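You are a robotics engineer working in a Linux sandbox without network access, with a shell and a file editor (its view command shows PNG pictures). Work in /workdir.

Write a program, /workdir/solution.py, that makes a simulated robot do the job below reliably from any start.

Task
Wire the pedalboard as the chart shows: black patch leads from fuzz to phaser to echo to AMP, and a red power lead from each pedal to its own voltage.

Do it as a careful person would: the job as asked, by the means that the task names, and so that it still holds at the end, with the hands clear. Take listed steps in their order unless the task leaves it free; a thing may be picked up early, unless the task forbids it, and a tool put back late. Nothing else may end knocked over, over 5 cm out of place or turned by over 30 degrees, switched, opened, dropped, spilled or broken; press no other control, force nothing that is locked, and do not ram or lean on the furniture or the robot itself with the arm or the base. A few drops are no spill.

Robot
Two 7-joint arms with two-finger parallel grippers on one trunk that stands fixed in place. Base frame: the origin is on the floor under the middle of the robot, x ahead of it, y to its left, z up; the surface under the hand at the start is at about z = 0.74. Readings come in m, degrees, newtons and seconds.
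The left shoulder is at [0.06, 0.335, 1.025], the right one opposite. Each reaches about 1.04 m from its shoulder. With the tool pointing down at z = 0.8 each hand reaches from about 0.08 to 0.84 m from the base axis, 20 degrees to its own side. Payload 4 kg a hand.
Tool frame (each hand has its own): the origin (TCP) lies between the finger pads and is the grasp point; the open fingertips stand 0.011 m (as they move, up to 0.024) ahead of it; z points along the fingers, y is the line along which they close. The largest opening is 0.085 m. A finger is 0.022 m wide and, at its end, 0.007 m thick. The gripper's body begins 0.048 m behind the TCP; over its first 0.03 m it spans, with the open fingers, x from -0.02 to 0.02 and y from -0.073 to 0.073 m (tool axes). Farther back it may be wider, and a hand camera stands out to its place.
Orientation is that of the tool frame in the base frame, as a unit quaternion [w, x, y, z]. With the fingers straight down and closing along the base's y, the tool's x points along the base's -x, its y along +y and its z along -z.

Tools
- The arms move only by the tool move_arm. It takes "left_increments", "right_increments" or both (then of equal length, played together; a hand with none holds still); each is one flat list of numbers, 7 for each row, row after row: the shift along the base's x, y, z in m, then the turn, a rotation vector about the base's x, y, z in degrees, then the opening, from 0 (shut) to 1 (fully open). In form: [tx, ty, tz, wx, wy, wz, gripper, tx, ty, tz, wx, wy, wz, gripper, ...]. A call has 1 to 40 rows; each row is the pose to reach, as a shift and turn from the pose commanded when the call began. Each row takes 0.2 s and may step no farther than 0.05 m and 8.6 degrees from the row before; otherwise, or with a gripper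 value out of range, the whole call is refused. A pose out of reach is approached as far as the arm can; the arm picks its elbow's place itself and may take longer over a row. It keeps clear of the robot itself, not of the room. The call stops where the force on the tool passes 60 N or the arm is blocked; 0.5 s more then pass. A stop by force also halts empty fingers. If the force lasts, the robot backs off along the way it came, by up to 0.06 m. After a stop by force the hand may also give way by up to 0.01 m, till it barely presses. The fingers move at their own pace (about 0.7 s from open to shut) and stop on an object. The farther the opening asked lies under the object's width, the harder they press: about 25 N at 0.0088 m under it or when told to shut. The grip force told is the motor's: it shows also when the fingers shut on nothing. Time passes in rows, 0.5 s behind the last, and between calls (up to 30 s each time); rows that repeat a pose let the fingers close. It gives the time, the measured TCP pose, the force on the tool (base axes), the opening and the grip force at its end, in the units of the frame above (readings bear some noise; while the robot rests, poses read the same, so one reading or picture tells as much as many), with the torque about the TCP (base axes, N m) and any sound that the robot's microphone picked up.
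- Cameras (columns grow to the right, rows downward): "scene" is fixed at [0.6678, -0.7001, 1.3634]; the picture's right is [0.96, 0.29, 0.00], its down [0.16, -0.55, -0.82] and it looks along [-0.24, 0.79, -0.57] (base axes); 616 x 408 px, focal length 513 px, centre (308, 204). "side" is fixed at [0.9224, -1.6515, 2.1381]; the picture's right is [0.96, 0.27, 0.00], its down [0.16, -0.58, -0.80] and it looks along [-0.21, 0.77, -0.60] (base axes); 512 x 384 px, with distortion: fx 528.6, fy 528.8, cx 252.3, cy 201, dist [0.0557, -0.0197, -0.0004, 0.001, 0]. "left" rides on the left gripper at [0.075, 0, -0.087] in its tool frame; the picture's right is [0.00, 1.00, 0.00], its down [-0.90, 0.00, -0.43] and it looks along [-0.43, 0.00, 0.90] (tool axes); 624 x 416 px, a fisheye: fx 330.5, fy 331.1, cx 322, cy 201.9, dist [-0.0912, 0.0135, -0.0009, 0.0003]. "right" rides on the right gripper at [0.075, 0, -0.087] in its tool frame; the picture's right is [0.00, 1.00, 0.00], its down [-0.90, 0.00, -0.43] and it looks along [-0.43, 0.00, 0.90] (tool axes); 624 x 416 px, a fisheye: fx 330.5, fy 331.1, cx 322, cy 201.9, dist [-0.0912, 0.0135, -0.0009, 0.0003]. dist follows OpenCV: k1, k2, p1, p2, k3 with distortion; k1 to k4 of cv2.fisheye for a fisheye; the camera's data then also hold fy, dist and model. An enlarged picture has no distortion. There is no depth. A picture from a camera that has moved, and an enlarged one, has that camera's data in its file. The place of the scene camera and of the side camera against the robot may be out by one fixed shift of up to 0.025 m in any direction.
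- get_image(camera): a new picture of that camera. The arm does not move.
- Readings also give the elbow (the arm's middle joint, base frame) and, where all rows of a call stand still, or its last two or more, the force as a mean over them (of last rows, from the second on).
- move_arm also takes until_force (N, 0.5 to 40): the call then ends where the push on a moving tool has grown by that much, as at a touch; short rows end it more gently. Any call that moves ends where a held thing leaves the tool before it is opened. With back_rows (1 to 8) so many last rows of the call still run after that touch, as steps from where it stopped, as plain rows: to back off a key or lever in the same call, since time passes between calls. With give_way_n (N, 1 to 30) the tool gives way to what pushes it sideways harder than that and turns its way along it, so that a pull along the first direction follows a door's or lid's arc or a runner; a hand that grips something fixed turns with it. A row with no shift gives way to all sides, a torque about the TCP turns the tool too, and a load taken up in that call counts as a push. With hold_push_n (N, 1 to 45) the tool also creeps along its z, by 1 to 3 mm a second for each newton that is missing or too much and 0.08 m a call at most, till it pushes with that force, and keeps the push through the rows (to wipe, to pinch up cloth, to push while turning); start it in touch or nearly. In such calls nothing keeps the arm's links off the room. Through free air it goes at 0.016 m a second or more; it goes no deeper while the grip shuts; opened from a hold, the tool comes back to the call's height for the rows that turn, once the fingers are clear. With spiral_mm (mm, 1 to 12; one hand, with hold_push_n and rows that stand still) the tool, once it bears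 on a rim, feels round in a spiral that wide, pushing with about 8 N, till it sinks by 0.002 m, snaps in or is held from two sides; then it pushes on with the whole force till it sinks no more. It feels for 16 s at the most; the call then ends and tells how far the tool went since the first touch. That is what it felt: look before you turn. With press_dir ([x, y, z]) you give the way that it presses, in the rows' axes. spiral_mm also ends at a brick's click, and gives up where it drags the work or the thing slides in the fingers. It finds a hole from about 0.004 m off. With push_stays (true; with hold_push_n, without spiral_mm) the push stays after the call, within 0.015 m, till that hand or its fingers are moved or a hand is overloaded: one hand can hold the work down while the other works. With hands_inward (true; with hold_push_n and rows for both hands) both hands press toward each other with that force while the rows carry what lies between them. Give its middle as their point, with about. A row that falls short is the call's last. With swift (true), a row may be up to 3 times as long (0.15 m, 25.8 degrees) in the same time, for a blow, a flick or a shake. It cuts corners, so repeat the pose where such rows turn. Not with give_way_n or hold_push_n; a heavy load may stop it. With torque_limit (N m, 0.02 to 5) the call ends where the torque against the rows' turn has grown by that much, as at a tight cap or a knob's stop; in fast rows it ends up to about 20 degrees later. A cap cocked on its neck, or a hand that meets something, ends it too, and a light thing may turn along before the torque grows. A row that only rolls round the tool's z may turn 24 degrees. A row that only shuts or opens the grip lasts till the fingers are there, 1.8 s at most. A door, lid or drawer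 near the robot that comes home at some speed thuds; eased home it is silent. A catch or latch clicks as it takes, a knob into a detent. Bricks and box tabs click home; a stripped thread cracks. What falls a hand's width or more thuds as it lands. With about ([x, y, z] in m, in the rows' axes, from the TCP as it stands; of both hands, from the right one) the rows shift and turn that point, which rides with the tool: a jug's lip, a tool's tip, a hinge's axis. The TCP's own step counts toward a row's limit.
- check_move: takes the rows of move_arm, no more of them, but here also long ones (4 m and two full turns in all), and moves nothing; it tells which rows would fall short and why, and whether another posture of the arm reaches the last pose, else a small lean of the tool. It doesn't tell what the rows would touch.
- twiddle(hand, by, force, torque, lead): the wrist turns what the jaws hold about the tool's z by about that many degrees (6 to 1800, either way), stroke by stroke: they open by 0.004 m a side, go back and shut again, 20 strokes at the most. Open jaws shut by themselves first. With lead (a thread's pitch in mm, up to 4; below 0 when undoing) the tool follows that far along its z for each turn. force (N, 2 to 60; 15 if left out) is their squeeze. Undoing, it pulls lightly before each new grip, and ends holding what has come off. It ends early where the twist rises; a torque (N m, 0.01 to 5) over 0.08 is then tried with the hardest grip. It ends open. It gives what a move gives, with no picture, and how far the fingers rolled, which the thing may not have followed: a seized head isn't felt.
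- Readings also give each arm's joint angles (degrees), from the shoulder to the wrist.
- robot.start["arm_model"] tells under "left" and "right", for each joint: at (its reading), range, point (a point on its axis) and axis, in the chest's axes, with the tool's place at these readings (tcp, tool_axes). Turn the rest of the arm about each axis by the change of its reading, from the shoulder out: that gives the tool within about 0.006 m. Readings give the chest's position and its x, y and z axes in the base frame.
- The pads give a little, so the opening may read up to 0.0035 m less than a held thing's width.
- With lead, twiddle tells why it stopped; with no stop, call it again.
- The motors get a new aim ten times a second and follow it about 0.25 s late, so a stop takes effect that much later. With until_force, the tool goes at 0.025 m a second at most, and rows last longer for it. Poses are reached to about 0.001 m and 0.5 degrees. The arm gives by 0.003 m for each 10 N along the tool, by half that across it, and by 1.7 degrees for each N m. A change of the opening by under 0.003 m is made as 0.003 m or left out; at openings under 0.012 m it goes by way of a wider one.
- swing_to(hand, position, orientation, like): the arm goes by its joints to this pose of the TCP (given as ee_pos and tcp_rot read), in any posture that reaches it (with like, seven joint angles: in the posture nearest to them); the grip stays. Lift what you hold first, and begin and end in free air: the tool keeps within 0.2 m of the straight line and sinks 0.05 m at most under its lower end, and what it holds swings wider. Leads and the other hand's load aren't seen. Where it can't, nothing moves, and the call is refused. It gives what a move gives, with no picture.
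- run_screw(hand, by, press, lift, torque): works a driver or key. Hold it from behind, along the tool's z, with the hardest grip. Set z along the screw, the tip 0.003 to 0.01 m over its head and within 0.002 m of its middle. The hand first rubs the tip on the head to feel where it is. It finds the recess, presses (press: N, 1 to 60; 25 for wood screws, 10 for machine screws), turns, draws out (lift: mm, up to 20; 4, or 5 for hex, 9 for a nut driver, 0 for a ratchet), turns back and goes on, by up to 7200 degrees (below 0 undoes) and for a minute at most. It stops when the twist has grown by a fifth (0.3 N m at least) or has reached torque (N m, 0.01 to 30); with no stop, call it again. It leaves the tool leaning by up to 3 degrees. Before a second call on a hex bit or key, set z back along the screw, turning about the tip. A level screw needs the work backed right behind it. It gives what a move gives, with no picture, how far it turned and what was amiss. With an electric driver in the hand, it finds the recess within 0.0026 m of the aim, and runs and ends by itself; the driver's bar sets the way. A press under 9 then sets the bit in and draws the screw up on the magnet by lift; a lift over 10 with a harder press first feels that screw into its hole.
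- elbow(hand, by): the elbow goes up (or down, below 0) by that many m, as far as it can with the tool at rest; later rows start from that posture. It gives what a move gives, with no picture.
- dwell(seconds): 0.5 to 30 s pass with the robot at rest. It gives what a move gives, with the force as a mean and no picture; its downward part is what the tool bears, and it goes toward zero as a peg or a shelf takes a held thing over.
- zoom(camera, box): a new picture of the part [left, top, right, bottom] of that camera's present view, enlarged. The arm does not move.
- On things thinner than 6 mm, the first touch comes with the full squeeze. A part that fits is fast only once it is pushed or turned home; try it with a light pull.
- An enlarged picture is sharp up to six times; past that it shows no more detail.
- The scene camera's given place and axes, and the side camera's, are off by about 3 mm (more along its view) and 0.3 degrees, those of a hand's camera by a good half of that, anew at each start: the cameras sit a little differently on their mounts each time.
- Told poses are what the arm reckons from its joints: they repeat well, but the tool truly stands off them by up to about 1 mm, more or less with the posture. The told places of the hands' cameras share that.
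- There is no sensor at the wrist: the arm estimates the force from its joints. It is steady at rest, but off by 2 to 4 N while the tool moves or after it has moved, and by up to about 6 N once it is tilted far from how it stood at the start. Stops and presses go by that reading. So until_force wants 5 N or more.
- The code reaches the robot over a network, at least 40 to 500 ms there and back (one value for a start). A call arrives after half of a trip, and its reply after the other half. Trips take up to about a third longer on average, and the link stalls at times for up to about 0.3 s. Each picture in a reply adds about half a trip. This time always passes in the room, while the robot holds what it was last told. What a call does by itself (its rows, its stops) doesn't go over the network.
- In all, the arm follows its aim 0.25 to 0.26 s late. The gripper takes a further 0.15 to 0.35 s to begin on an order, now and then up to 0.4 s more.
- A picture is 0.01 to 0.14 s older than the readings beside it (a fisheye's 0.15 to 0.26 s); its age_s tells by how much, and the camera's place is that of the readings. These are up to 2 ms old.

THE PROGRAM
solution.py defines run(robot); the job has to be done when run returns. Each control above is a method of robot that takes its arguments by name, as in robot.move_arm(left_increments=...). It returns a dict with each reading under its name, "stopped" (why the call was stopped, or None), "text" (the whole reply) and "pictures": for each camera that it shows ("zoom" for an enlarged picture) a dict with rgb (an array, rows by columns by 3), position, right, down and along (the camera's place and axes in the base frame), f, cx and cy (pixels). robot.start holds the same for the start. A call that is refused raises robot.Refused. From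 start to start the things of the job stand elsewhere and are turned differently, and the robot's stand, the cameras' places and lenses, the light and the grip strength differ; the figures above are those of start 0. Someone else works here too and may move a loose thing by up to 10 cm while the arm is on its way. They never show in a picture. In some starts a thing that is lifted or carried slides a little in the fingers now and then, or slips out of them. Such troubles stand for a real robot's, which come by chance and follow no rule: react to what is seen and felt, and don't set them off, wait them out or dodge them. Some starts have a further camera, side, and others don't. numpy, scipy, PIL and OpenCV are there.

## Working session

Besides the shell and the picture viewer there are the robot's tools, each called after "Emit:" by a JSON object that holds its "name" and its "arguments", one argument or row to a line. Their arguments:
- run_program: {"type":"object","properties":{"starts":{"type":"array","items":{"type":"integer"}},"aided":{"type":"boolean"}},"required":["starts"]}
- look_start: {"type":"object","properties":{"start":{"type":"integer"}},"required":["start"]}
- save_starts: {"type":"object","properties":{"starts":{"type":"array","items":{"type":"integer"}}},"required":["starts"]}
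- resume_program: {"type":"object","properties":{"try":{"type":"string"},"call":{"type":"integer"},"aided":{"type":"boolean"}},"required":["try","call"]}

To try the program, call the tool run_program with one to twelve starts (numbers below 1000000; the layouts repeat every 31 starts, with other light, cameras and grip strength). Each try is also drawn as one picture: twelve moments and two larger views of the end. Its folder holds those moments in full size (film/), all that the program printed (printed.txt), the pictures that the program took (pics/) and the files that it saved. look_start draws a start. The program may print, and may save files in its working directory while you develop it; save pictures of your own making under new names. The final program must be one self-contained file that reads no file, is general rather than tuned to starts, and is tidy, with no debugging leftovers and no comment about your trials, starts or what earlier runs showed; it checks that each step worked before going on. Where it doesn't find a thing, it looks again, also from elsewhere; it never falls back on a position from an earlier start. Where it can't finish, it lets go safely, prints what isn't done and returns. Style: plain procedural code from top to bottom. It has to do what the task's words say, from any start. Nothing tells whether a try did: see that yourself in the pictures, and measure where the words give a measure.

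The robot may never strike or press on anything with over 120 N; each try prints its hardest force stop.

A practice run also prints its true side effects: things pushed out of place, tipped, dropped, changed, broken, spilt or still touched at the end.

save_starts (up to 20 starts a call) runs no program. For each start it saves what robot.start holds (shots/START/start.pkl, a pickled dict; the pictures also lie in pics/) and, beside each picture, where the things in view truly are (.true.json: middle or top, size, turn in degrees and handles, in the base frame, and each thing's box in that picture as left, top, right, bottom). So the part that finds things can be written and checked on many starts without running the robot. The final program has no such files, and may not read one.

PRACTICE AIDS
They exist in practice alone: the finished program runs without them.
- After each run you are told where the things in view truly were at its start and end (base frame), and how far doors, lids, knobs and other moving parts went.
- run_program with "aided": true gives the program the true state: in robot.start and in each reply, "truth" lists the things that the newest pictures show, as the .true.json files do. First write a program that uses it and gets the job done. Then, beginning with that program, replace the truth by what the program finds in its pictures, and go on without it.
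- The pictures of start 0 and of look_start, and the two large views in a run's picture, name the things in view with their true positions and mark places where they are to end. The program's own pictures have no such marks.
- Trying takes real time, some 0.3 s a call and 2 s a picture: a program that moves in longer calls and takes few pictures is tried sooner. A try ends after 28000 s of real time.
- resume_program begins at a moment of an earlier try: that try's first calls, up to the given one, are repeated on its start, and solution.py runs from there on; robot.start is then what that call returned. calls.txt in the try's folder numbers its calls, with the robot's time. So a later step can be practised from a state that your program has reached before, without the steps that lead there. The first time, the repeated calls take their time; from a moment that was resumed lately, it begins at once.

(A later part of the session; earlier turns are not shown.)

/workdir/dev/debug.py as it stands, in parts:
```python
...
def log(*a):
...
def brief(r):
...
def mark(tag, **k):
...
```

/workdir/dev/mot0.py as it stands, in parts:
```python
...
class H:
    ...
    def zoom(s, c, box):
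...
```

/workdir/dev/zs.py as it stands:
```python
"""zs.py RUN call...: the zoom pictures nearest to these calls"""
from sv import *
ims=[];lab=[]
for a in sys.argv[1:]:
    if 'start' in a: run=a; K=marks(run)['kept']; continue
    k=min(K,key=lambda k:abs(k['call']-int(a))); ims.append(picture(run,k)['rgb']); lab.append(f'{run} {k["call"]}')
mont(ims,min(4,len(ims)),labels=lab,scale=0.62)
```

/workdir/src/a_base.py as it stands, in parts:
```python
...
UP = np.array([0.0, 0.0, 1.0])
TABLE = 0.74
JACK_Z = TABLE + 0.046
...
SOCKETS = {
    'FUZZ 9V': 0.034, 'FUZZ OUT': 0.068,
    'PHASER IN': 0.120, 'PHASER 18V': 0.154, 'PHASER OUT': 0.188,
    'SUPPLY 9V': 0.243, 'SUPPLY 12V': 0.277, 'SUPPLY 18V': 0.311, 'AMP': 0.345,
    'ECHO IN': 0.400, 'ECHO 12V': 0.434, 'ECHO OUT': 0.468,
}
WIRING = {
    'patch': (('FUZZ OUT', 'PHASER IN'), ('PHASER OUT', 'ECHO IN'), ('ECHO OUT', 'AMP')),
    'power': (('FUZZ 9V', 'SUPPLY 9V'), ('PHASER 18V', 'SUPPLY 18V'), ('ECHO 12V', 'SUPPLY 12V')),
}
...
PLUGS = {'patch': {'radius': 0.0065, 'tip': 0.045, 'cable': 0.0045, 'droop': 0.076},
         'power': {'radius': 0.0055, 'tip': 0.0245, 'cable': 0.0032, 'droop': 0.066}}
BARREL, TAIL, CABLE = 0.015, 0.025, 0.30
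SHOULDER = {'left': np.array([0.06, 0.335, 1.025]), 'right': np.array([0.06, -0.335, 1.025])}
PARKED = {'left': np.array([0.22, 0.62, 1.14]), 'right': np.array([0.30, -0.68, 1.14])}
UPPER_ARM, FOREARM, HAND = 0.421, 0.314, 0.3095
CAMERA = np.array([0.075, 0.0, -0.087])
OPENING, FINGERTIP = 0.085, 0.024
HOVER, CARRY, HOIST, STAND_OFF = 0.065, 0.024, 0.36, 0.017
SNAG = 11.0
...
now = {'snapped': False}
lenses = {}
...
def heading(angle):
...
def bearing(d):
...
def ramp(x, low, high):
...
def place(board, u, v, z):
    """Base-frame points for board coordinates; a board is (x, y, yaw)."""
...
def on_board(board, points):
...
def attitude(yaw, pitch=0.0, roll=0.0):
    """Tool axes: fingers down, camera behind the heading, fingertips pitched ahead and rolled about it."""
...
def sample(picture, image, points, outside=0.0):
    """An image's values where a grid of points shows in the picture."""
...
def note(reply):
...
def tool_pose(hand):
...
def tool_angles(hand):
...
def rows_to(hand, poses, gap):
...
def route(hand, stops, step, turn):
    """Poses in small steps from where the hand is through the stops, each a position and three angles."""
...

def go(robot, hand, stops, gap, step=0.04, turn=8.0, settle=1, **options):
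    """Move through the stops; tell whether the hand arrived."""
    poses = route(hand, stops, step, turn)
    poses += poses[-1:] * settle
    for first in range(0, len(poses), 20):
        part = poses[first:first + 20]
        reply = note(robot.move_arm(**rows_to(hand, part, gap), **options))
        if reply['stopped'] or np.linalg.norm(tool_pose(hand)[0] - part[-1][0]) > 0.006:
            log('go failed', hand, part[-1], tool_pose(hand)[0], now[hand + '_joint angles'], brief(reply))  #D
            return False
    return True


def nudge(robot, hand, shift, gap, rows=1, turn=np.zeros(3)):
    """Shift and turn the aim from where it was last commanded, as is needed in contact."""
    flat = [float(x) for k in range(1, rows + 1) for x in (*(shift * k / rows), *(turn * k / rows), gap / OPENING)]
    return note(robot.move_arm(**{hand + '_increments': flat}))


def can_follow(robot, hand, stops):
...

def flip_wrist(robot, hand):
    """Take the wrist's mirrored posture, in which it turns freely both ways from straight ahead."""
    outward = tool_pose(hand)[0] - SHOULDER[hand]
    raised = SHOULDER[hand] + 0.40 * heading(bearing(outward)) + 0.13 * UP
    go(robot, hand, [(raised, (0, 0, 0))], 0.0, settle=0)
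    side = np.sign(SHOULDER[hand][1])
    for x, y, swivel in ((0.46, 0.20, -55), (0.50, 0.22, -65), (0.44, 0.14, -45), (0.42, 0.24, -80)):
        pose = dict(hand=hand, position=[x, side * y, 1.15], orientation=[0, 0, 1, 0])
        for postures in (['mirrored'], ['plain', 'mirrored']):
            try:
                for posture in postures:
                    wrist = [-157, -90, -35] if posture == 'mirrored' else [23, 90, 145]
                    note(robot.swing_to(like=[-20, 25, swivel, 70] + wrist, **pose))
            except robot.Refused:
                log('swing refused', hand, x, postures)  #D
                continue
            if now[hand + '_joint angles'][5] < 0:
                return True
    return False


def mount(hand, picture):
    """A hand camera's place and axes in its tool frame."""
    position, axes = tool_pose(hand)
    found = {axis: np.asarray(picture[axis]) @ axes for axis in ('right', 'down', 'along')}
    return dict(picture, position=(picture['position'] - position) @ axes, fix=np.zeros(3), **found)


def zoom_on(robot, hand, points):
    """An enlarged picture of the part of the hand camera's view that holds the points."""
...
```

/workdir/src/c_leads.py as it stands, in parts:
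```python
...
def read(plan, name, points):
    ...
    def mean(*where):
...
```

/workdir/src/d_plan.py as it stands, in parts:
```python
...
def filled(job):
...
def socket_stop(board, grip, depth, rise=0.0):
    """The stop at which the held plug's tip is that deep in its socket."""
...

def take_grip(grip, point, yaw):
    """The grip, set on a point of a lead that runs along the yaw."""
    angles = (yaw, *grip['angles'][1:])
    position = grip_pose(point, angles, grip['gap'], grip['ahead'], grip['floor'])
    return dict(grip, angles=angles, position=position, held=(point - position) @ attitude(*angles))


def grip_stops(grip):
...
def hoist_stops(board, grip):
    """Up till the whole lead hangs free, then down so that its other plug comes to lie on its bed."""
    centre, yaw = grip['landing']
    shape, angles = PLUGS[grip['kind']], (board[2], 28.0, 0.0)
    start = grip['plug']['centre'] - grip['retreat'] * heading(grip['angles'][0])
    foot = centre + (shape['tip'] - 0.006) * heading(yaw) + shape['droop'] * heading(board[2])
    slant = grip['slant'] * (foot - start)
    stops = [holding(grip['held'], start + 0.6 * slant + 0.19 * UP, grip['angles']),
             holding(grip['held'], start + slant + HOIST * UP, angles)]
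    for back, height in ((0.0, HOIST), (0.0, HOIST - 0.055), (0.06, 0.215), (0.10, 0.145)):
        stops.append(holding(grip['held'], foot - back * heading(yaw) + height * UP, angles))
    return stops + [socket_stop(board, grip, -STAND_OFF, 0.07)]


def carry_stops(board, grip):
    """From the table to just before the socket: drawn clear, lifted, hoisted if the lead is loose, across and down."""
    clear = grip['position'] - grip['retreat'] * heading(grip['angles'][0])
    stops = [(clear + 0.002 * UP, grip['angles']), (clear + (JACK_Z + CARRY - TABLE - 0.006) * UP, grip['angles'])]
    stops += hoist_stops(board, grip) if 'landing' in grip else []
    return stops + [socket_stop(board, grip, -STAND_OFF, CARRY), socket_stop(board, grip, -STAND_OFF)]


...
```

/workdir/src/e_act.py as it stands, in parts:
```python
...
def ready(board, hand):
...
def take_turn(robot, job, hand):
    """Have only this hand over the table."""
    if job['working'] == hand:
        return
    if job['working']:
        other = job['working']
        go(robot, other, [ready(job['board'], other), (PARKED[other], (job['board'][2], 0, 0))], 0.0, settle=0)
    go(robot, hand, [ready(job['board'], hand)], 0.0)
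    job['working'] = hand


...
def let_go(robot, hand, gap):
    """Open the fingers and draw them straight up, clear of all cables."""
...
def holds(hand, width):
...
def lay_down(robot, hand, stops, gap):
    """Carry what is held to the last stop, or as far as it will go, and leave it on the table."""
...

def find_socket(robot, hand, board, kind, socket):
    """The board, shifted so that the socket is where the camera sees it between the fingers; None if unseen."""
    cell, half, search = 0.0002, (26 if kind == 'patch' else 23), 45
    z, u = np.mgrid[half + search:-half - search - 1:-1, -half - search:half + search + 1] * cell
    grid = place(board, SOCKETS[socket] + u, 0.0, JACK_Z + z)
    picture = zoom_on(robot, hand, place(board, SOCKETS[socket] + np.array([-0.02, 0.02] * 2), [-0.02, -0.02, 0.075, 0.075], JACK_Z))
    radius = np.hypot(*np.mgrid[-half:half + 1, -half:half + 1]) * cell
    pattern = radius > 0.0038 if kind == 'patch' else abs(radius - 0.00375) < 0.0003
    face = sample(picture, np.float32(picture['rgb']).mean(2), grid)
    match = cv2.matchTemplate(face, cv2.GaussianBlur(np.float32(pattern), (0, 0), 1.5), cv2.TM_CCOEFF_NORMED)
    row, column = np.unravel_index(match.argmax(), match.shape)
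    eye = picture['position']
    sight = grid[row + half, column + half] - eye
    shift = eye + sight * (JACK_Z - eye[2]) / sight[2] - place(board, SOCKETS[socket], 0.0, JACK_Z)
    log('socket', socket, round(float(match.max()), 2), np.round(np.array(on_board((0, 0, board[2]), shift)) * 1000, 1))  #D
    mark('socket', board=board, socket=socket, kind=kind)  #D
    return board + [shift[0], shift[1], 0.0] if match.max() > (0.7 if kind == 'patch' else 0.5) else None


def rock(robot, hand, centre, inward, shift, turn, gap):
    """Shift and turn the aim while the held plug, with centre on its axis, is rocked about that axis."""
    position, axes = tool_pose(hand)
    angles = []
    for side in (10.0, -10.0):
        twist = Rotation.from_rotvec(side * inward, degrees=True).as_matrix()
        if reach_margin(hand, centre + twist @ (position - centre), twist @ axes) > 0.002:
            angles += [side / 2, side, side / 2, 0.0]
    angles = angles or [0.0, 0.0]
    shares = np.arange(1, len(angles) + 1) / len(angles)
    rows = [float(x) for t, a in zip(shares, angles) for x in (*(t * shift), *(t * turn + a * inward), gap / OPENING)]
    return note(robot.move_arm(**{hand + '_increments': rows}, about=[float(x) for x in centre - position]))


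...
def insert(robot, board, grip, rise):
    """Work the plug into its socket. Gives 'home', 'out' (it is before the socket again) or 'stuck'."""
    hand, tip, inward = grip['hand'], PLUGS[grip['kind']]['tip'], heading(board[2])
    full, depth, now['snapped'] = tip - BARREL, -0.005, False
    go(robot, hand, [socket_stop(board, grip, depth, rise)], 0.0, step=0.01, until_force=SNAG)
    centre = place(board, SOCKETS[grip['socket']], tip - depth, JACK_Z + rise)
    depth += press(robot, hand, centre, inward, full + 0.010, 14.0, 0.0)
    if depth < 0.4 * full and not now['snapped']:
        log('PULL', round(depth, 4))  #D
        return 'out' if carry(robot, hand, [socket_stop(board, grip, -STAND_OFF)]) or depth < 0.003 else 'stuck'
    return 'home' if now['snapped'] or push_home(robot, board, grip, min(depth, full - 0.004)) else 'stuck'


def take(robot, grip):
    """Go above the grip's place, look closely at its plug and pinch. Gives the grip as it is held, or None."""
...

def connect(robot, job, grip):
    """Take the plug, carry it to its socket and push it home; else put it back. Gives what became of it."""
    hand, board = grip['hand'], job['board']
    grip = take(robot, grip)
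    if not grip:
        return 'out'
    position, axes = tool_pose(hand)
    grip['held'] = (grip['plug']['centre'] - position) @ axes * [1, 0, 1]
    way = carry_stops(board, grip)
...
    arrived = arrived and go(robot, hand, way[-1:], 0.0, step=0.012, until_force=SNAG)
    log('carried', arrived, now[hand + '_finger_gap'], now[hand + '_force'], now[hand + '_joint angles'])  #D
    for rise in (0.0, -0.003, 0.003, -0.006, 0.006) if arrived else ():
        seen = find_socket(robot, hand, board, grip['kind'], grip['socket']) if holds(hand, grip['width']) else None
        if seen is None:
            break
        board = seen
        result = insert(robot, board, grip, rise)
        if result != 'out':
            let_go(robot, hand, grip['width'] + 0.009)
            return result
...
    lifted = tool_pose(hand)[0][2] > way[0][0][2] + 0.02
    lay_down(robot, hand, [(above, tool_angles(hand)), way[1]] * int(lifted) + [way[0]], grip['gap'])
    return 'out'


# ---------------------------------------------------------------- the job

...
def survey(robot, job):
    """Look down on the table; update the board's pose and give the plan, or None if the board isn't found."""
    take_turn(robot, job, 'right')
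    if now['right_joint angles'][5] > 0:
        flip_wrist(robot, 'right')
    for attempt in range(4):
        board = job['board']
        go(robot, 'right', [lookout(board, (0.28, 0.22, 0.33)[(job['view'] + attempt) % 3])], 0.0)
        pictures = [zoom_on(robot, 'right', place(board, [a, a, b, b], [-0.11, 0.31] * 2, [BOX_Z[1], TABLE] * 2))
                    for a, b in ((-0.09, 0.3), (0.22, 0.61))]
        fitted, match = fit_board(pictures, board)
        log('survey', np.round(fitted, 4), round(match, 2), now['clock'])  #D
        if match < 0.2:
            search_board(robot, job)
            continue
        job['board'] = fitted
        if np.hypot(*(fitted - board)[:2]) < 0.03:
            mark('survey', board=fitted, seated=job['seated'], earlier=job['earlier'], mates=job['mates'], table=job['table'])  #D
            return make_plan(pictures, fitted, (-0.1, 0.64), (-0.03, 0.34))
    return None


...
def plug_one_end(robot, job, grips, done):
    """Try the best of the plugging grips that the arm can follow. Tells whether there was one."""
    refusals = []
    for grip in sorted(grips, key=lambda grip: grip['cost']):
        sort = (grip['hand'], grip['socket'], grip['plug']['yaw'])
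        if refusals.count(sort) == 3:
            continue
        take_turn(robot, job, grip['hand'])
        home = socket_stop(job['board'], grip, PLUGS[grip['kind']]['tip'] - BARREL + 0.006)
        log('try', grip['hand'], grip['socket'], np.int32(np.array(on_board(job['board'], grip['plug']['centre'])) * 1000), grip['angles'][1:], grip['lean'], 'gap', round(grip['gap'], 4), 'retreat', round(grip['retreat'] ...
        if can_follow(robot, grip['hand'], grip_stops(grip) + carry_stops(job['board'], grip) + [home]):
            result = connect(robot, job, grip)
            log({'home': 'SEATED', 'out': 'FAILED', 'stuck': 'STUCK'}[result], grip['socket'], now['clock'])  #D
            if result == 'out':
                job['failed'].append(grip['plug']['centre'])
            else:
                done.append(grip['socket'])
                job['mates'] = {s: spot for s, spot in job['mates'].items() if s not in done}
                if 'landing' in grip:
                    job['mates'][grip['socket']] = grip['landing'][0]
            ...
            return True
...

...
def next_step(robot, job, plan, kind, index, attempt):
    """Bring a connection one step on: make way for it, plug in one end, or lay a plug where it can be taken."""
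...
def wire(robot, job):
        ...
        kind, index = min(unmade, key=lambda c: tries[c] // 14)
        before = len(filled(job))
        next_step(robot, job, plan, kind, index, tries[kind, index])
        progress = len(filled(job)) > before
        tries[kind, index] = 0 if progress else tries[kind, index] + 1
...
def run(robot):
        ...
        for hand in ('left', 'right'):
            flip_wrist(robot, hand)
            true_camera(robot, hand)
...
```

View /tmp/a.png

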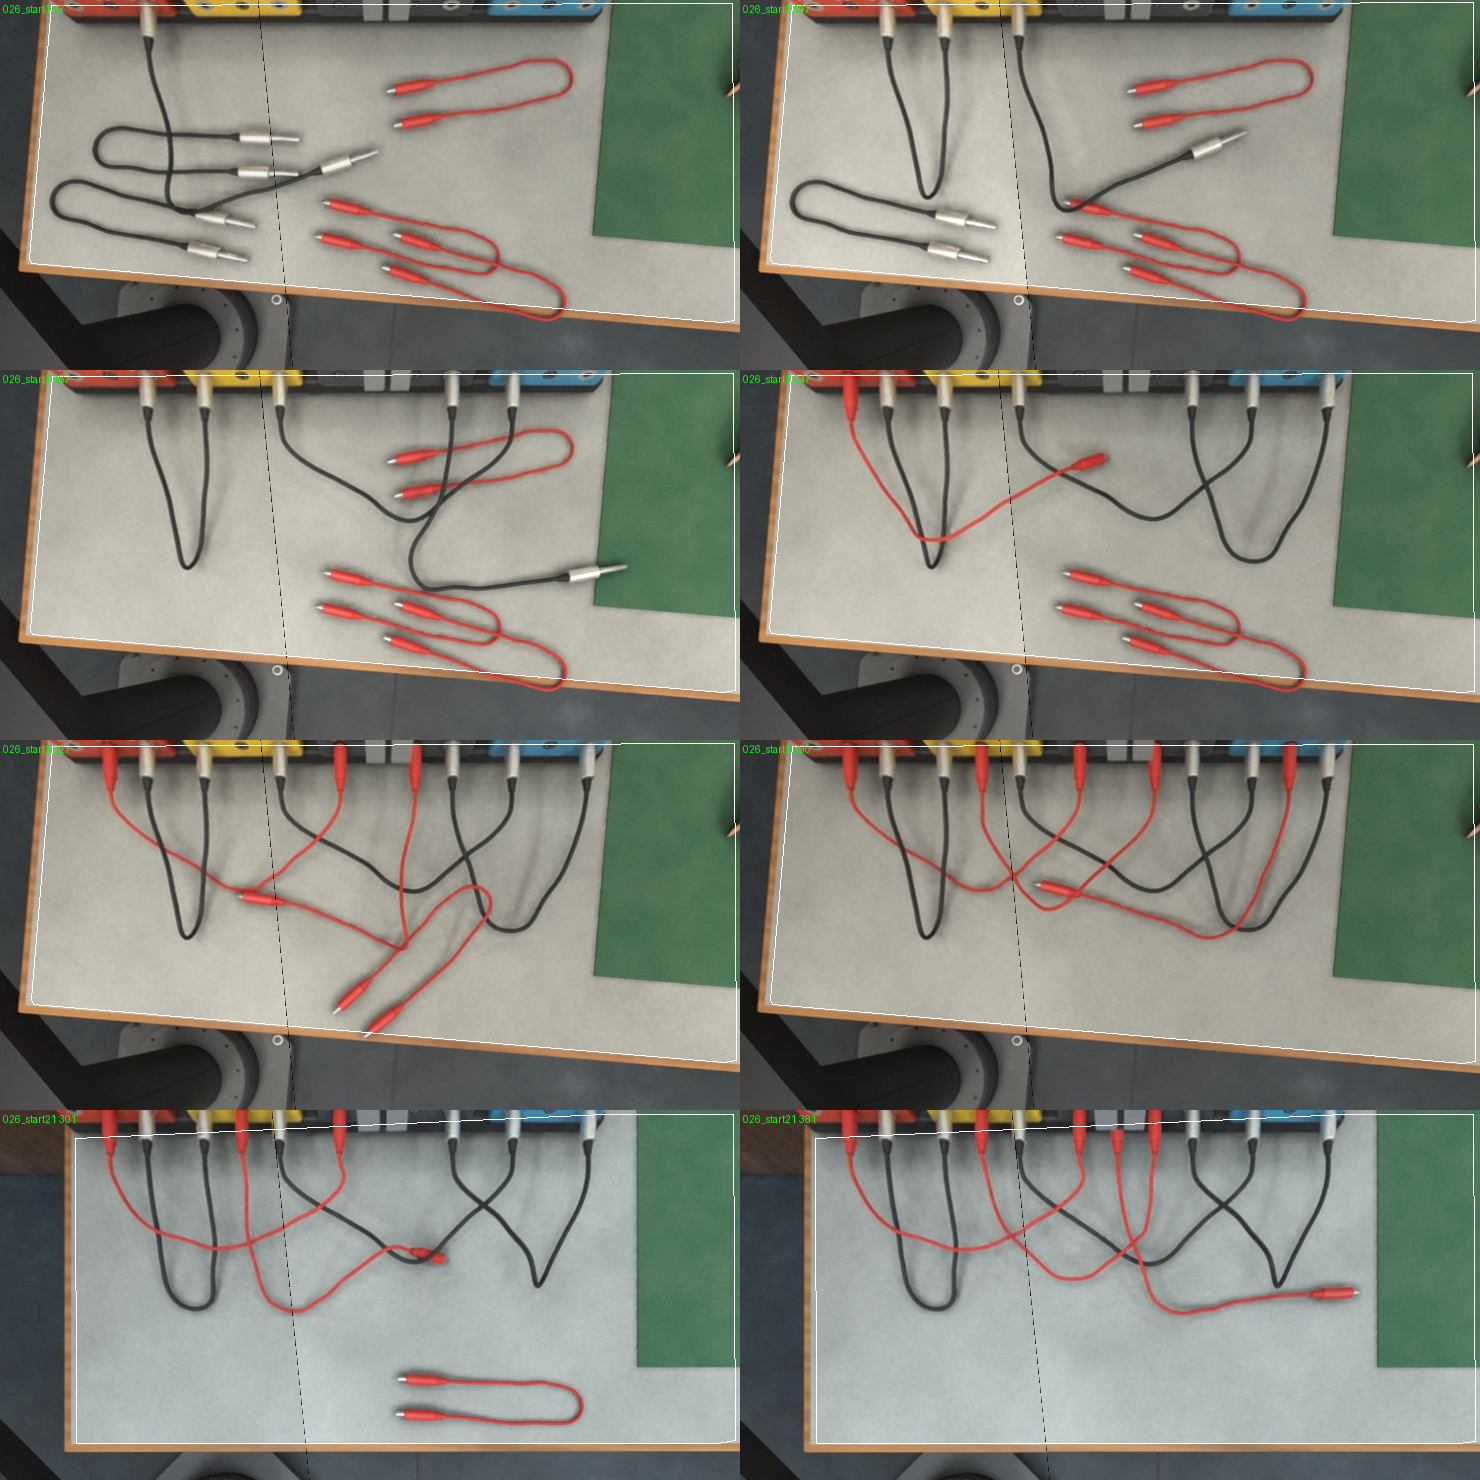

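```bash
cd /workdir/dev; cat > land.py <<'EOF'
import re,sys,glob
for run in sys.argv[1:]:
  for f in sorted(glob.glob(f'/workdir/runs/{run}/log.txt')):
    out=[]; t=None
    for l in open(f):
        m=re.search(r'\[(\d+)\] try (\w)\w+ (.*?) \[.*? (\S+) \(array\(\[ *(\S+), +(\S+)\], dtype=int32\), (\S+), (\S+)\)',l)
        if m: t=m.groups()
        elif ' try ' in l or 'FAILED' in l: t=None
        elif t and '] leads' in l:
            k=re.search(r"\['%s', \((.*?)\)"%t[2],l); out.append(f"{t[0]} {t[2]} c{t[3]} ({t[4]},{t[5]},{t[6]})>({k and k.group(1).replace(' ','')})"); t=None
    print(f.split('/')[-2],' | '.join(out))
EOF
python3 land.py '026*'
```

```text
026_start0 11 FUZZ OUT c1.3 (230,159,-75)>(243,146,-77,0.91) | 79 ECHO IN c1.9 (230,160,75)>(214,145,71,0.63) | 595 AMP c9.5 (170,99,90)>(None) | 628 AMP c12.3 (180,89,90)>(None) | 664 AMP c9.4 (170,99,90)>(None) | 715 AMP c15.1 (180,89,90)>(None) | 748 AMP c14.4 (180,89,90)>(None) | 803 ECHO OUT c5.2 (290,210,90)>(309,207,108,0.87) | 915 SUPPLY 9V c7.5 (60,199,90)>(None) | 994 FUZZ 9V c11.8 (29,100,-30)>(None) | 1090 SUPPLY 9V c5.2 (100,209,90)>(None) | 1144 SUPPLY 9V c6.2 (90,209,90)>(None) | 1204 SUPPLY 9V c5.9 (170,100,60)>(None) | 1276 SUPPLY 9V c7.0 (110,209,90)>(None) | 1380 SUPPLY 9V c8.3 (89,209,90)>(None) | 1453 SUPPLY 9V c7.5 (170,99,60)>(None) | 1508 SUPPLY 9V c8.5 (90,209,90)>(None) | 1545 SUPPLY 9V c10.4 (170,99,60)>(None) | 1646 SUPPLY 9V c11.6 (170,99,60)>(None) | 1764 SUPPLY 9V c11.1 (100,209,90)>(None) | 1790 SUPPLY 18V c-0.5 (180,160,75)>(None) | 2134 SUPPLY 12V c1.6 (419,209,-90)>(417,149,-34,0.79) | 2350 SUPPLY 9V c2.1 (40,149,90)>(None) | 2402 SUPPLY 9V c4.0 (39,139,90)>(None) | 2448 SUPPLY 9V c4.2 (50,169,90)>(None) | 2491 SUPPLY 9V c4.1 (40,139,90)>(None) | 2539 SUPPLY 9V c4.3 (40,169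,90)>(None) | 2589 SUPPLY 9V c5.7 (39,139,90)>(None)
026_start1 11 FUZZ OUT c-2.3 (260,129,-90)>(235,136,-72,0.83) | 80 PHASER OUT c1.1 (370,139,-75)>(364,119,-70,0.93) | 151 AMP c1.6 (470,179,-90)>(482,174,-83,0.93) | 221 FUZZ 9V c-2.4 (160,149,-90)>(250,61,-72,0.76) | 301 SUPPLY 18V c1.8 (200,159,75)>(159,128,83,0.7) | 363 ECHO 12V c1.5 (310,179,90)>(215,119,76,0.95)
026_start10 11 FUZZ OUT c1.0 (170,120,-90)>(209,107,-54,0.86) | 92 ECHO IN c1.1 (250,89,90)>(251,87,67,0.63) | 177 AMP c13.7 (160,189,90)>(168,174,80,0.83) | 255 FUZZ 9V c-2.9 (180,120,-90)>(170,126,-83,1.0) | 763 PHASER 18V c9.2 (300,79,-90)>(304,93,-72,0.91) | 940 SUPPLY 12V c5.6 (480,160,-120)>(489,162,-96,0.97)
026_start21 11 PHASER IN c-2.3 (40,99,60)>(23,97,43,0.89) | 78 PHASER OUT c1.5 (320,160,-75)>(312,151,-95,0.86) | 160 AMP c2.6 (480,169,-90)>(471,166,-90,0.85) | 228 SUPPLY 9V c1.5 (90,209,90)>(134,176,89,0.91) | 275 PHASER 18V c-1.6 (330,179,-90)>(329,115,-105,0.6) | 357 SUPPLY 12V c2.6 (440,189,-90)>(495,152,-87,0.97)
```

```bash
cd /workdir/dev; python3 zs.py 019_start0 306 019_start10 273 019_start14 307 105 019_start4 294 024_start10 1285 026_start10 137 026_start21 262
```

```text
(no output)
```

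View /tmp/a.png

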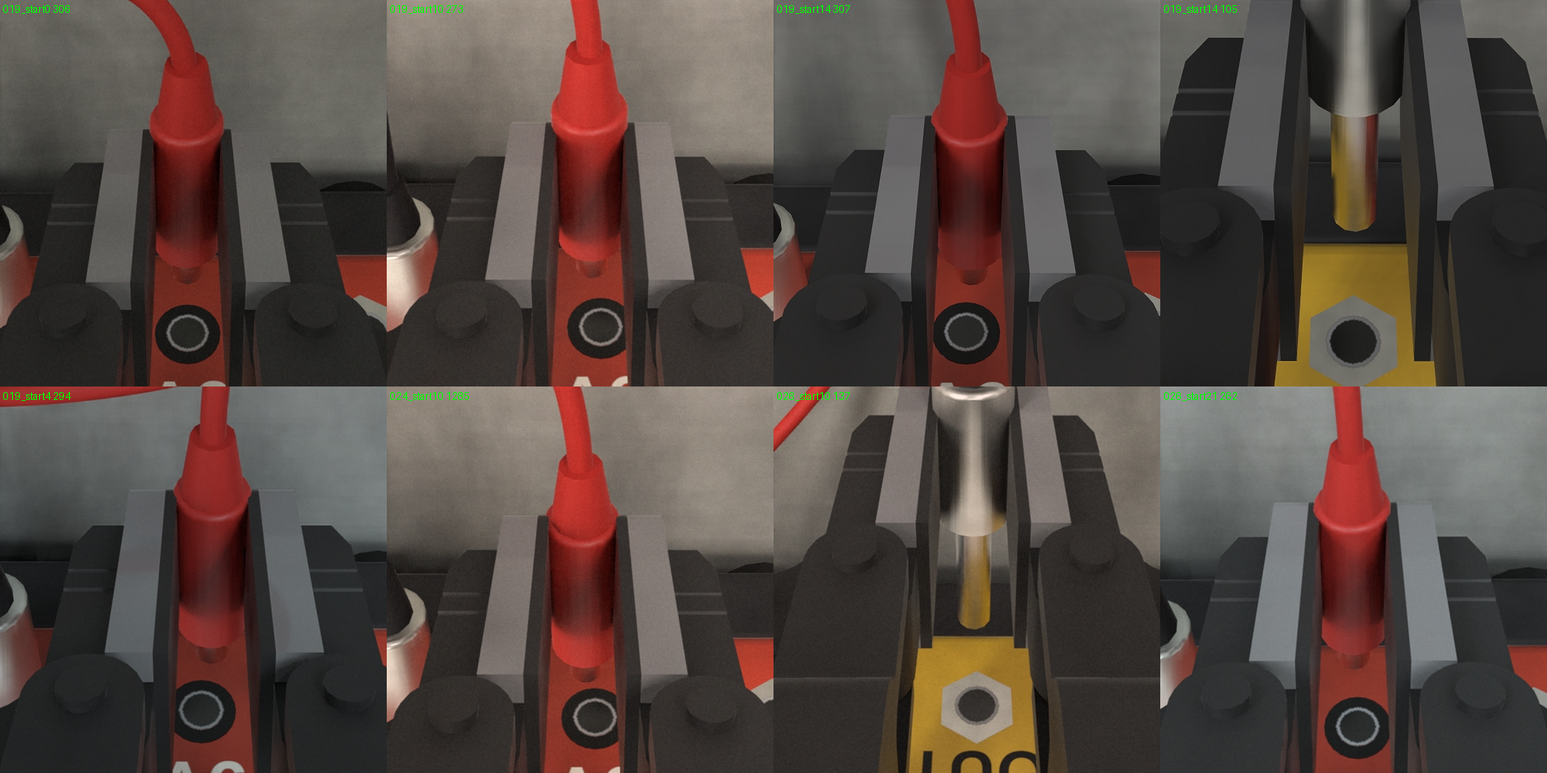

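```bash
cd /workdir; python3 - <<'EOF'
p='src/a_base.py'; s=open(p).read()
s=s.replace("HOVER, CARRY, HOIST, STAND_OFF = 0.065, 0.024, 0.36, 0.017","HOVER, CARRY, HOIST, STAND_OFF = 0.065, 0.024, 0.36, 0.062")
a=s.index('def go('); b=s.index('def nudge')
s=s[:a]+'''def go(robot, hand, stops, gap, step=0.04, turn=8.0, settle=1, **options):
    """Move through the stops; tell whether the hand arrived."""
    poses = route(hand, stops, step, turn)
    poses += poses[-1:] * settle
    while poses:
        rows = 4 if now[hand + '_elbow'][2] > ELBOW - 0.03 and options else 10
        part, poses = poses[:rows], poses[rows:]
        reply = note(robot.move_arm(**rows_to(hand, part, gap), **options))
        if reply['stopped'] or np.linalg.norm(tool_pose(hand)[0] - part[-1][0]) > 0.006:
            log('go failed', hand, part[-1], tool_pose(hand)[0], now[hand + '_joint angles'], brief(reply))  #D
            return False
        # An upright upper arm would make the shoulder spin, so a hand that is high up has its elbow held out.
        if options and now[hand + '_elbow'][2] > ELBOW + 0.035 and part[-1][0][2] > TABLE + 0.15:
            note(robot.elbow(hand=hand, by=float(ELBOW - now[hand + '_elbow'][2])))
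            log('elbow', now[hand + '_joint angles'])  #D
    return True


'''+s[b:]
s=s.replace("UPPER_ARM, FOREARM, HAND = 0.421, 0.314, 0.3095","UPPER_ARM, FOREARM, HAND, ELBOW = 0.421, 0.314, 0.3095, 1.35")
a=s.index('def flip_wrist'); b=s.index('def mount')
s=s[:a]+'''def well_posed(hand):
    joints = now[hand + '_joint angles']
    return abs(joints[0]) < 100 and joints[1] > 0 and -100 < joints[2] < 5 and joints[5] < 0


def take_posture(robot, hand):
    """Have the elbow up and the wrist mirrored, so that the hand turns freely both ways from straight ahead."""
    if well_posed(hand):
        return
    position = tool_pose(hand)[0]
    raised = SHOULDER[hand] + 0.40 * heading(bearing(position - SHOULDER[hand])) + 0.13 * UP
    go(robot, hand, [(position * [1, 1, 0] + 1.08 * UP, tool_angles(hand)), (raised, (0, 0, 0))], 0.0, settle=0)
    side = np.sign(SHOULDER[hand][1])
    for x, y, swivel in ((0.46, 0.20, -55), (0.50, 0.22, -65), (0.44, 0.14, -45), (0.42, 0.24, -80)):
        pose = dict(hand=hand, position=[x, side * y, 1.15], orientation=[0, 0, 1, 0])
        for postures in (['mirrored'], ['plain', 'mirrored']):
            try:
                for posture in postures:
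                    wrist = [-157, -90, -35] if posture == 'mirrored' else [23, 90, 145]
                    note(robot.swing_to(like=[-20, 25, swivel, 70] + wrist, **pose))
            except robot.Refused:
                log('swing refused', hand, x, postures)  #D
                continue
            log('POSTURE', hand, now[hand + '_joint angles'])  #D
            if well_posed(hand):
                return


'''+s[b:]
open(p,'w').write(s)

p='src/d_plan.py'; s=open(p).read()
s=s.replace('''def take_grip(''','''def stand_off(board, grip, rise):
    return socket_stop(board, grip, PLUGS[grip['kind']]['tip'] - STAND_OFF, rise)


def viewing_stop(board, grip):
    """Before the socket, so high that the camera sees the barrel's front against the board's dark edge."""
    return stand_off(board, grip, np.clip(0.036 * np.tan(np.radians(48.0 - grip['angles'][1])) - 0.030, -0.008, 0.02))


def take_grip(''',1)
s=s.replace("socket_stop(board, grip, -STAND_OFF, 0.07)","stand_off(board, grip, 0.07)")
s=s.replace("[socket_stop(board, grip, -STAND_OFF, CARRY), socket_stop(board, grip, -STAND_OFF)]","[stand_off(board, grip, CARRY), viewing_stop(board, grip)]")
open(p,'w').write(s)

p='src/e_act.py'; s=open(p).read()
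s=s.replace("""        go(robot, other, [ready(job['board'], other), (PARKED""","""        take_posture(robot, other)
        go(robot, other, [ready(job['board'], other), (PARKED""")
s=s.replace("""    if now['right_joint angles'][5] > 0:
        flip_wrist(robot, 'right')
""","""    take_posture(robot, 'right')
""").replace("flip_wrist(robot, hand)","take_posture(robot, hand)")
a=s.index('def find_socket'); b=s.index('def rock')
s=s[:a]+'''def find_socket(picture, board, kind, socket):
    """The board, shifted so that the socket is where the picture shows it between the fingers; None if unseen."""
    cell, half, search = 0.0002, (26 if kind == 'patch' else 23), 45
    z, u = np.mgrid[half + search:-half - search - 1:-1, -half - search:half + search + 1] * cell
    grid = place(board, SOCKETS[socket] + u, 0.0, JACK_Z + z)
    radius = np.hypot(*np.mgrid[-half:half + 1, -half:half + 1]) * cell
    pattern = radius > 0.0038 if kind == 'patch' else abs(radius - 0.00375) < 0.0003
    face = sample(picture, np.float32(picture['rgb']).mean(2), grid)
    match = cv2.matchTemplate(face, cv2.GaussianBlur(np.float32(pattern), (0, 0), 1.5), cv2.TM_CCOEFF_NORMED)
    row, column = np.unravel_index(match.argmax(), match.shape)
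    eye = picture['position']
    sight = grid[row + half, column + half] - eye
    shift = eye + sight * (JACK_Z - eye[2]) / sight[2] - place(board, SOCKETS[socket], 0.0, JACK_Z)
    log('socket', socket, round(float(match.max()), 2), np.round(np.array(on_board((0, 0, board[2]), shift)) * 1000, 1))  #D
    mark('socket', board=board, socket=socket, kind=kind)  #D
    return board + [shift[0], shift[1], 0.0] if match.max() > (0.7 if kind == 'patch' else 0.5) else None


def find_held(picture, grip):
    """The grip, corrected for how the plug has tipped and slid, by the two ends of its barrel; None if unclear."""
    shape, (position, axes), (held, pitch) = PLUGS[grip['kind']], tool_pose(grip['hand']), grip['meant']
    ahead, aside, up = attitude(0.0, pitch) @ axes.T
    slide, dip, side = (g.ravel() for g in np.mgrid[-0.015:0.0151:0.0005, -16:37:2.0, -0.0012:0.0013:0.0008])
    sin, cos = np.sin(np.radians(dip)), np.cos(np.radians(dip))
    lift = np.maximum(BARREL * abs(sin) + shape['radius'] * cos, shape['tip'] * sin + 0.003 * cos) - shape['radius']
    centres = position + axes @ held + np.c_[slide, side, lift] @ [ahead, aside, up]
    axis, top, arc = np.c_[cos, -sin] @ [ahead, up], np.c_[sin, cos] @ [ahead, up], np.linspace(-0.9, 0.9, 12)[:, None]
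    rim = centres[:, None] + shape['radius'] * (np.cos(arc) * top[:, None] + np.sin(arc) * aside)
    tones = np.log(cv2.GaussianBlur(np.float32(picture['rgb']), (0, 0), 1.2) + 20)
    boot, ring, neck, inner, outer = (sample(picture, tones, rim + along * axis[:, None], np.nan)
                                      for along in (-0.0162, -0.015, -0.0138, 0.0136, 0.0146))
    front = (inner - outer) @ [1, -1, 0] if grip['kind'] == 'power' else np.maximum((inner - outer).max(2), inner.min(2) - outer.min(2))
    gleam = (ring - (boot + neck) / 2)[..., 1]
    score = np.sqrt(np.nan_to_num(ramp(front, 0.0, 0.5)).mean(1) * np.nan_to_num(ramp(gleam, 0.0, 0.3)).mean(1))
    best = (score * (1 - 0.004 * abs(dip) - 10 * abs(slide))).argmax()
    log('held', round(slide[best] * 1000, 1), dip[best], round(score[best], 2))  #D
    found = dict(grip, held=(centres[best] - position) @ axes * [1, 0, 1], angles=(grip['angles'][0], pitch + dip[best], 0.0))
    return found if score[best] > 0.52 else None


def line_up(robot, board, grip, strict):
    """Hold the plug level before its socket. Gives the board and the grip as they are seen there, or None."""
    hand = grip['hand']
    for look in range(3):
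        if not (-10 < grip['angles'][1] < 46 and go(robot, hand, [viewing_stop(board, grip)], 0.0, step=0.012, until_force=SNAG)):
            return None
        picture = zoom_on(robot, hand, place(board, SOCKETS[grip['socket']] + np.array([-0.02, 0.02] * 2), [-0.02, -0.02, 0.09, 0.09], JACK_Z + 0.004))
        seen = find_held(picture, grip) or (None if strict else grip)
        if not (seen and holds(hand, grip['width'])):
            return None
        grip, tipped = seen, abs(seen['angles'][1] - grip['angles'][1]) > 5
        found = find_socket(picture, board, grip['kind'], grip['socket'])
        if found is not None and not tipped:
            return found, grip
    return None


'''+s[b:]
s=s.replace('''    if depth < 0.4 * full and not now['snapped']:
        log('PULL', round(depth, 4))  #D
        return 'out' if carry(robot, hand, [socket_stop(board, grip, -STAND_OFF)]) or depth < 0.003 else 'stuck'
''','''    if depth < 0.012 + (grip['kind'] == 'power') and not now['snapped']:
        log('PULL', round(depth, 4))  #D
        return 'out' if carry(robot, hand, [socket_stop(board, grip, -0.012, rise)]) or depth < 0.003 else 'stuck'
''').replace("depth < 0.012 + (grip['kind'] == 'power') and not now['snapped']","not now['snapped'] and (grip['kind'] == 'power' or depth < 0.4 * full)")
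a=s.index('def connect'); b=s.index('# ---------------------------------------------------------------- the job')
s=s[:a]+'''def connect(robot, job, grip):
    """Take the plug, carry it to its socket and push it home; else put it back. Gives what became of it."""
    hand, board = grip['hand'], job['board']
    grip = take(robot, grip)
    if not grip:
        return 'missed'
    position, axes = tool_pose(hand)
    grip['held'] = (grip['plug']['centre'] - position) @ axes * [1, 0, 1]
    grip['meant'] = grip['held'], grip['angles'][1]
    way = carry_stops(board, grip)
    arrived = carry(robot, hand, way[:-1]) and holds(hand, grip['width'])
    log('carried', arrived, now[hand + '_finger_gap'], now[hand + '_force'], now[hand + '_joint angles'])  #D
    for rise in (0.0, -0.0025, 0.0025, -0.005) if arrived else ():
        seen = line_up(robot, board, grip, strict=job['view'] < 4)
        if not seen:
            break
        board, grip = seen
        result = insert(robot, board, grip, rise)
        if result != 'out':
            let_go(robot, hand, grip['width'] + 0.009)
            return result
    above = tool_pose(hand)[0] * [1, 1, 0] + max(way[-2][0][2], tool_pose(hand)[0][2]) * UP
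    lifted = tool_pose(hand)[0][2] > way[0][0][2] + 0.02
    lay_down(robot, hand, [(above, tool_angles(hand)), way[1]] * int(lifted) + [way[0]], grip['gap'])
    return 'out'


'''+s[b:]
s=s.replace("""can_follow(robot, grip['hand'], grip_stops(grip) + carry_stops(job['board'], grip) + [home]):""","""can_follow(robot, grip['hand'], grip_stops(grip) + way[:2] + way[-2:] + [home]):""")
s=s.replace("""        home = socket_stop(job['board'], grip, PLUGS[grip['kind']]['tip'] - BARREL + 0.006)
""","""        way, home = carry_stops(job['board'], grip), socket_stop(job['board'], grip, PLUGS[grip['kind']]['tip'] - BARREL + 0.006)
""")
s=s.replace("'out': 'FAILED', 'stuck'","'out': 'FAILED', 'missed': 'FAILED', 'stuck'")
s=s.replace("""            if result == 'out':
                job['failed'].append(grip['plug']['centre'])
""","""            if result in ('missed', 'out'):
                job['failed'] += [grip['plug']['centre']] * (2 if result == 'out' and done else 1)
""")
s=s.replace("""        before = len(filled(job))
""","""        before = len(filled(job)) - len(job['stuck'])
""").replace("progress = len(filled(job)) > before","progress = len(filled(job)) - len(job['stuck']) > before")
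open(p,'w').write(s)
EOF
grep -n "STAND_OFF\|flip_wrist" src/*.py; dev/build.sh
cat > dev/e7.py <<'EOF'

def shot(robot):
    robot.zoom(camera='scene',box=[110,0,518,408]); _kept.append(dict(call=-1))
_carry=carry
def carry(robot,hand,stops):
    if len(stops)<6: return _carry(robot,hand,stops)
    ok=_carry(robot,hand,stops[:3])
    for st in stops[3:]:
        ok=ok and _carry(robot,hand,[st]); shot(robot)
    return ok
def run(robot):
    note(robot.start); hand='right'
    pic=note(robot.get_image(camera='right'))['pictures']['right']; lenses[hand]=mount(hand,pic)
    job = {'board': np.array([0.4103,0.198,50.16]), 'table': None, 'working': 'right', 'view': 0, 'failed': [], 'stuck': {}, 'mates': {},
           'seated': {'patch':[list(x) for x in WIRING['patch']],'power':[[],[],[]]}, 'earlier': {kind: [] for kind in WIRING}}
    plan=survey(robot,job); next_step(robot,job,plan,'power',0,0)
    plan=survey(robot,job); next_step(robot,job,plan,'power',0,0)
    plan=survey(robot,job)
EOF
dev/exp.sh dev/e7.py; cat dev/sh.py
```

```text
src/a_base.py:38:HOVER, CARRY, HOIST, STAND_OFF = 0.065, 0.024, 0.36, 0.062
src/d_plan.py:123:    return socket_stop(board, grip, PLUGS[grip['kind']]['tip'] - STAND_OFF, rise)
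1475 solution.py
"""sh.py RUN : montage of the experiment's extra zooms (scene etc.)"""
from sv import *
run=sys.argv[1]; fs=sorted(glob.glob(f'/workdir/runs/{run}/pics/*zoom.png'),key=lambda f:int(f.split('/')[-1].split('_')[0]))
K=marks(run)['kept']; ims=[np.array(Image.open(f).convert('RGB').resize((370,370),Image.LANCZOS)) for f,k in zip(fs,K) if k['call']==-1]
mont(ims,4,labels=[str(i) for i in range(len(ims))])
```

Emit:
{"name": "resume_program", "arguments": {
  "try": "026_start1",
  "call": 219,
  "aided": true
}}

```text
start 1: the program ran to its end; ended at 669 s after 83 calls; force stops 0; side effects: none; picture: runs/028_start1/film.png
truly, at the start (base frame, m): patch lead middle [0.303, 0.052, 0.743]; patch plug middle [0.354, -0.044, 0.746], turned -143.0 degrees; patch plug middle [0.382, -0.023, 0.746], turned -143.0 degrees; patch lead middle [0.377, 0.07, 0.743]; patch plug middle [0.444, -0.016, 0.746], turned -133.0 degrees; patch plug middle [0.467, 0.01, 0.746], turned -133.0 degrees; patch lead middle [0.439, 0.109, 0.743]; patch plug middle [0.504, 0.022, 0.746], turned -134.0 degrees; patch plug middle [0.528, 0.048, 0.746], turned -134.0 degrees; power lead middle [0.552, -0.257, 0.744]; power plug middle [0.485, -0.184, 0.745], turned -149.0 degrees; power plug middle [0.516, -0.166, 0.745], turned -148.0 degrees; power lead middle [0.528, -0.182, 0.743]; power plug middle [0.455, -0.115, 0.745], turned 36.0 degrees; power plug middle [0.483, -0.094, 0.745], turned 36.0 degrees; power lead middle [0.687, -0.107, 0.743]
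truly, at the end (base frame, m): patch lead middle [0.652, -0.144, 0.774]; patch plug middle [0.765, -0.105, 0.786], turned 139.0 degrees; patch plug middle [0.672, -0.025, 0.786], turned -30.0 degrees; patch lead middle [0.581, -0.059, 0.781]; patch plug middle [0.552, 0.076, 0.786], turned -28.0 degrees; patch plug middle [0.713, -0.061, 0.786], turned -41.0 degrees; patch lead middle [0.416, 0.055, 0.777]; patch plug middle [0.461, 0.154, 0.786], turned -38.0 degrees; patch plug middle [0.5, 0.12, 0.786], turned -41.0 degrees; power lead middle [0.552, -0.257, 0.744]; power plug middle [0.486, -0.183, 0.746], turned -149.0 degrees; power plug middle [0.516, -0.165, 0.746], turned -149.0 degrees; power lead middle [0.528, -0.182, 0.743]; power plug middle [0.455, -0.115, 0.746], turned -143.0 degrees; power plug middle [0.483, -0.095, 0.746], turned -2.0 degrees; power lead middle [0.492, -0.045, 0.761]
{'FAILED': 2} cpu 16
```

```bash
cd /workdir/dev; cut -c1-220 ../runs/028_start1/log.txt | grep -v "push aim"; python3 sh.py 028_start1
```

```text
[0] begin
[4] survey [ 0.4123  0.1977 50.0909] 0.72 497.3
[4] leads [(-16.8, [(238, 211, 77, 0.98), (245, 177, 77, 0.99)]), (-17.9, [(315, 210, 72, 1.0), (304, 244, 71, 1.0)]), (-12.2, [(317, 91, 101, 1.0), (311, 57, 101, 1.0)])] 50.0
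[4] try right FUZZ 9V [317  91] (8, 0) 0 gap 0.022 retreat 0.0 -2.4 (array([160, 149], dtype=int32), -90, 0.0)
[8] close look [-2.6 -2.5  0. ] -1.2 0.9 1.0
[10] down [-0.3  0.1 -0.6] [0.1, 0.0, -0.1] None
[11] gap 0.0108 32.5 [-0.2, 0.4, 0.3]
[31] carried True 0.0108 [1.0, 1.2, 1.3] [25.1, 55.0, -54.8, 86.5, -125.9, -58.0, -42.8]
[33] held 3.5 -8.0 0.36
[39] FAILED FUZZ 9V 582.5
[43] survey [ 0.4117  0.1975 50.1738] 0.72 586.6
[43] leads [(-7.2, [(229, 98, -10, 0.79), (316, 80, 73, 0.79)]), (-20.2, [(238, 211, 79, 0.91), (246, 177, 75, 0.9)]), (-20.8, [(316, 210, 71, 1.0), (304, 244, 72, 1.0)])] 50.0
[43] try right FUZZ 9V [229  98] (8, 0) 0 gap 0.022 retreat 0.022 0.3 (array([170, 120], dtype=int32), -60, 0.0)
[46] close look [-0.8  0.6  0. ] -0.8 0.9 0.79
[48] down [-0.6  0.  -0.4] [1.1, 0.6, 0.9] None
[49] gap 0.0108 31.7 [1.3, 0.0, 0.3]
[54] elbow [-22.2, 41.1, -95.2, 87.0, -129.4, -71.5, -22.3]
[72] carried True 0.0108 [1.8, 1.0, 0.9] [21.6, 59.9, -64.5, 87.1, -117.6, -64.2, -47.9]
[74] held 1.5 -10.0 0.4
[80] FAILED FUZZ 9V 666.6
[83] survey [ 0.4114  0.1958 50.2678] 0.72 668.6
```

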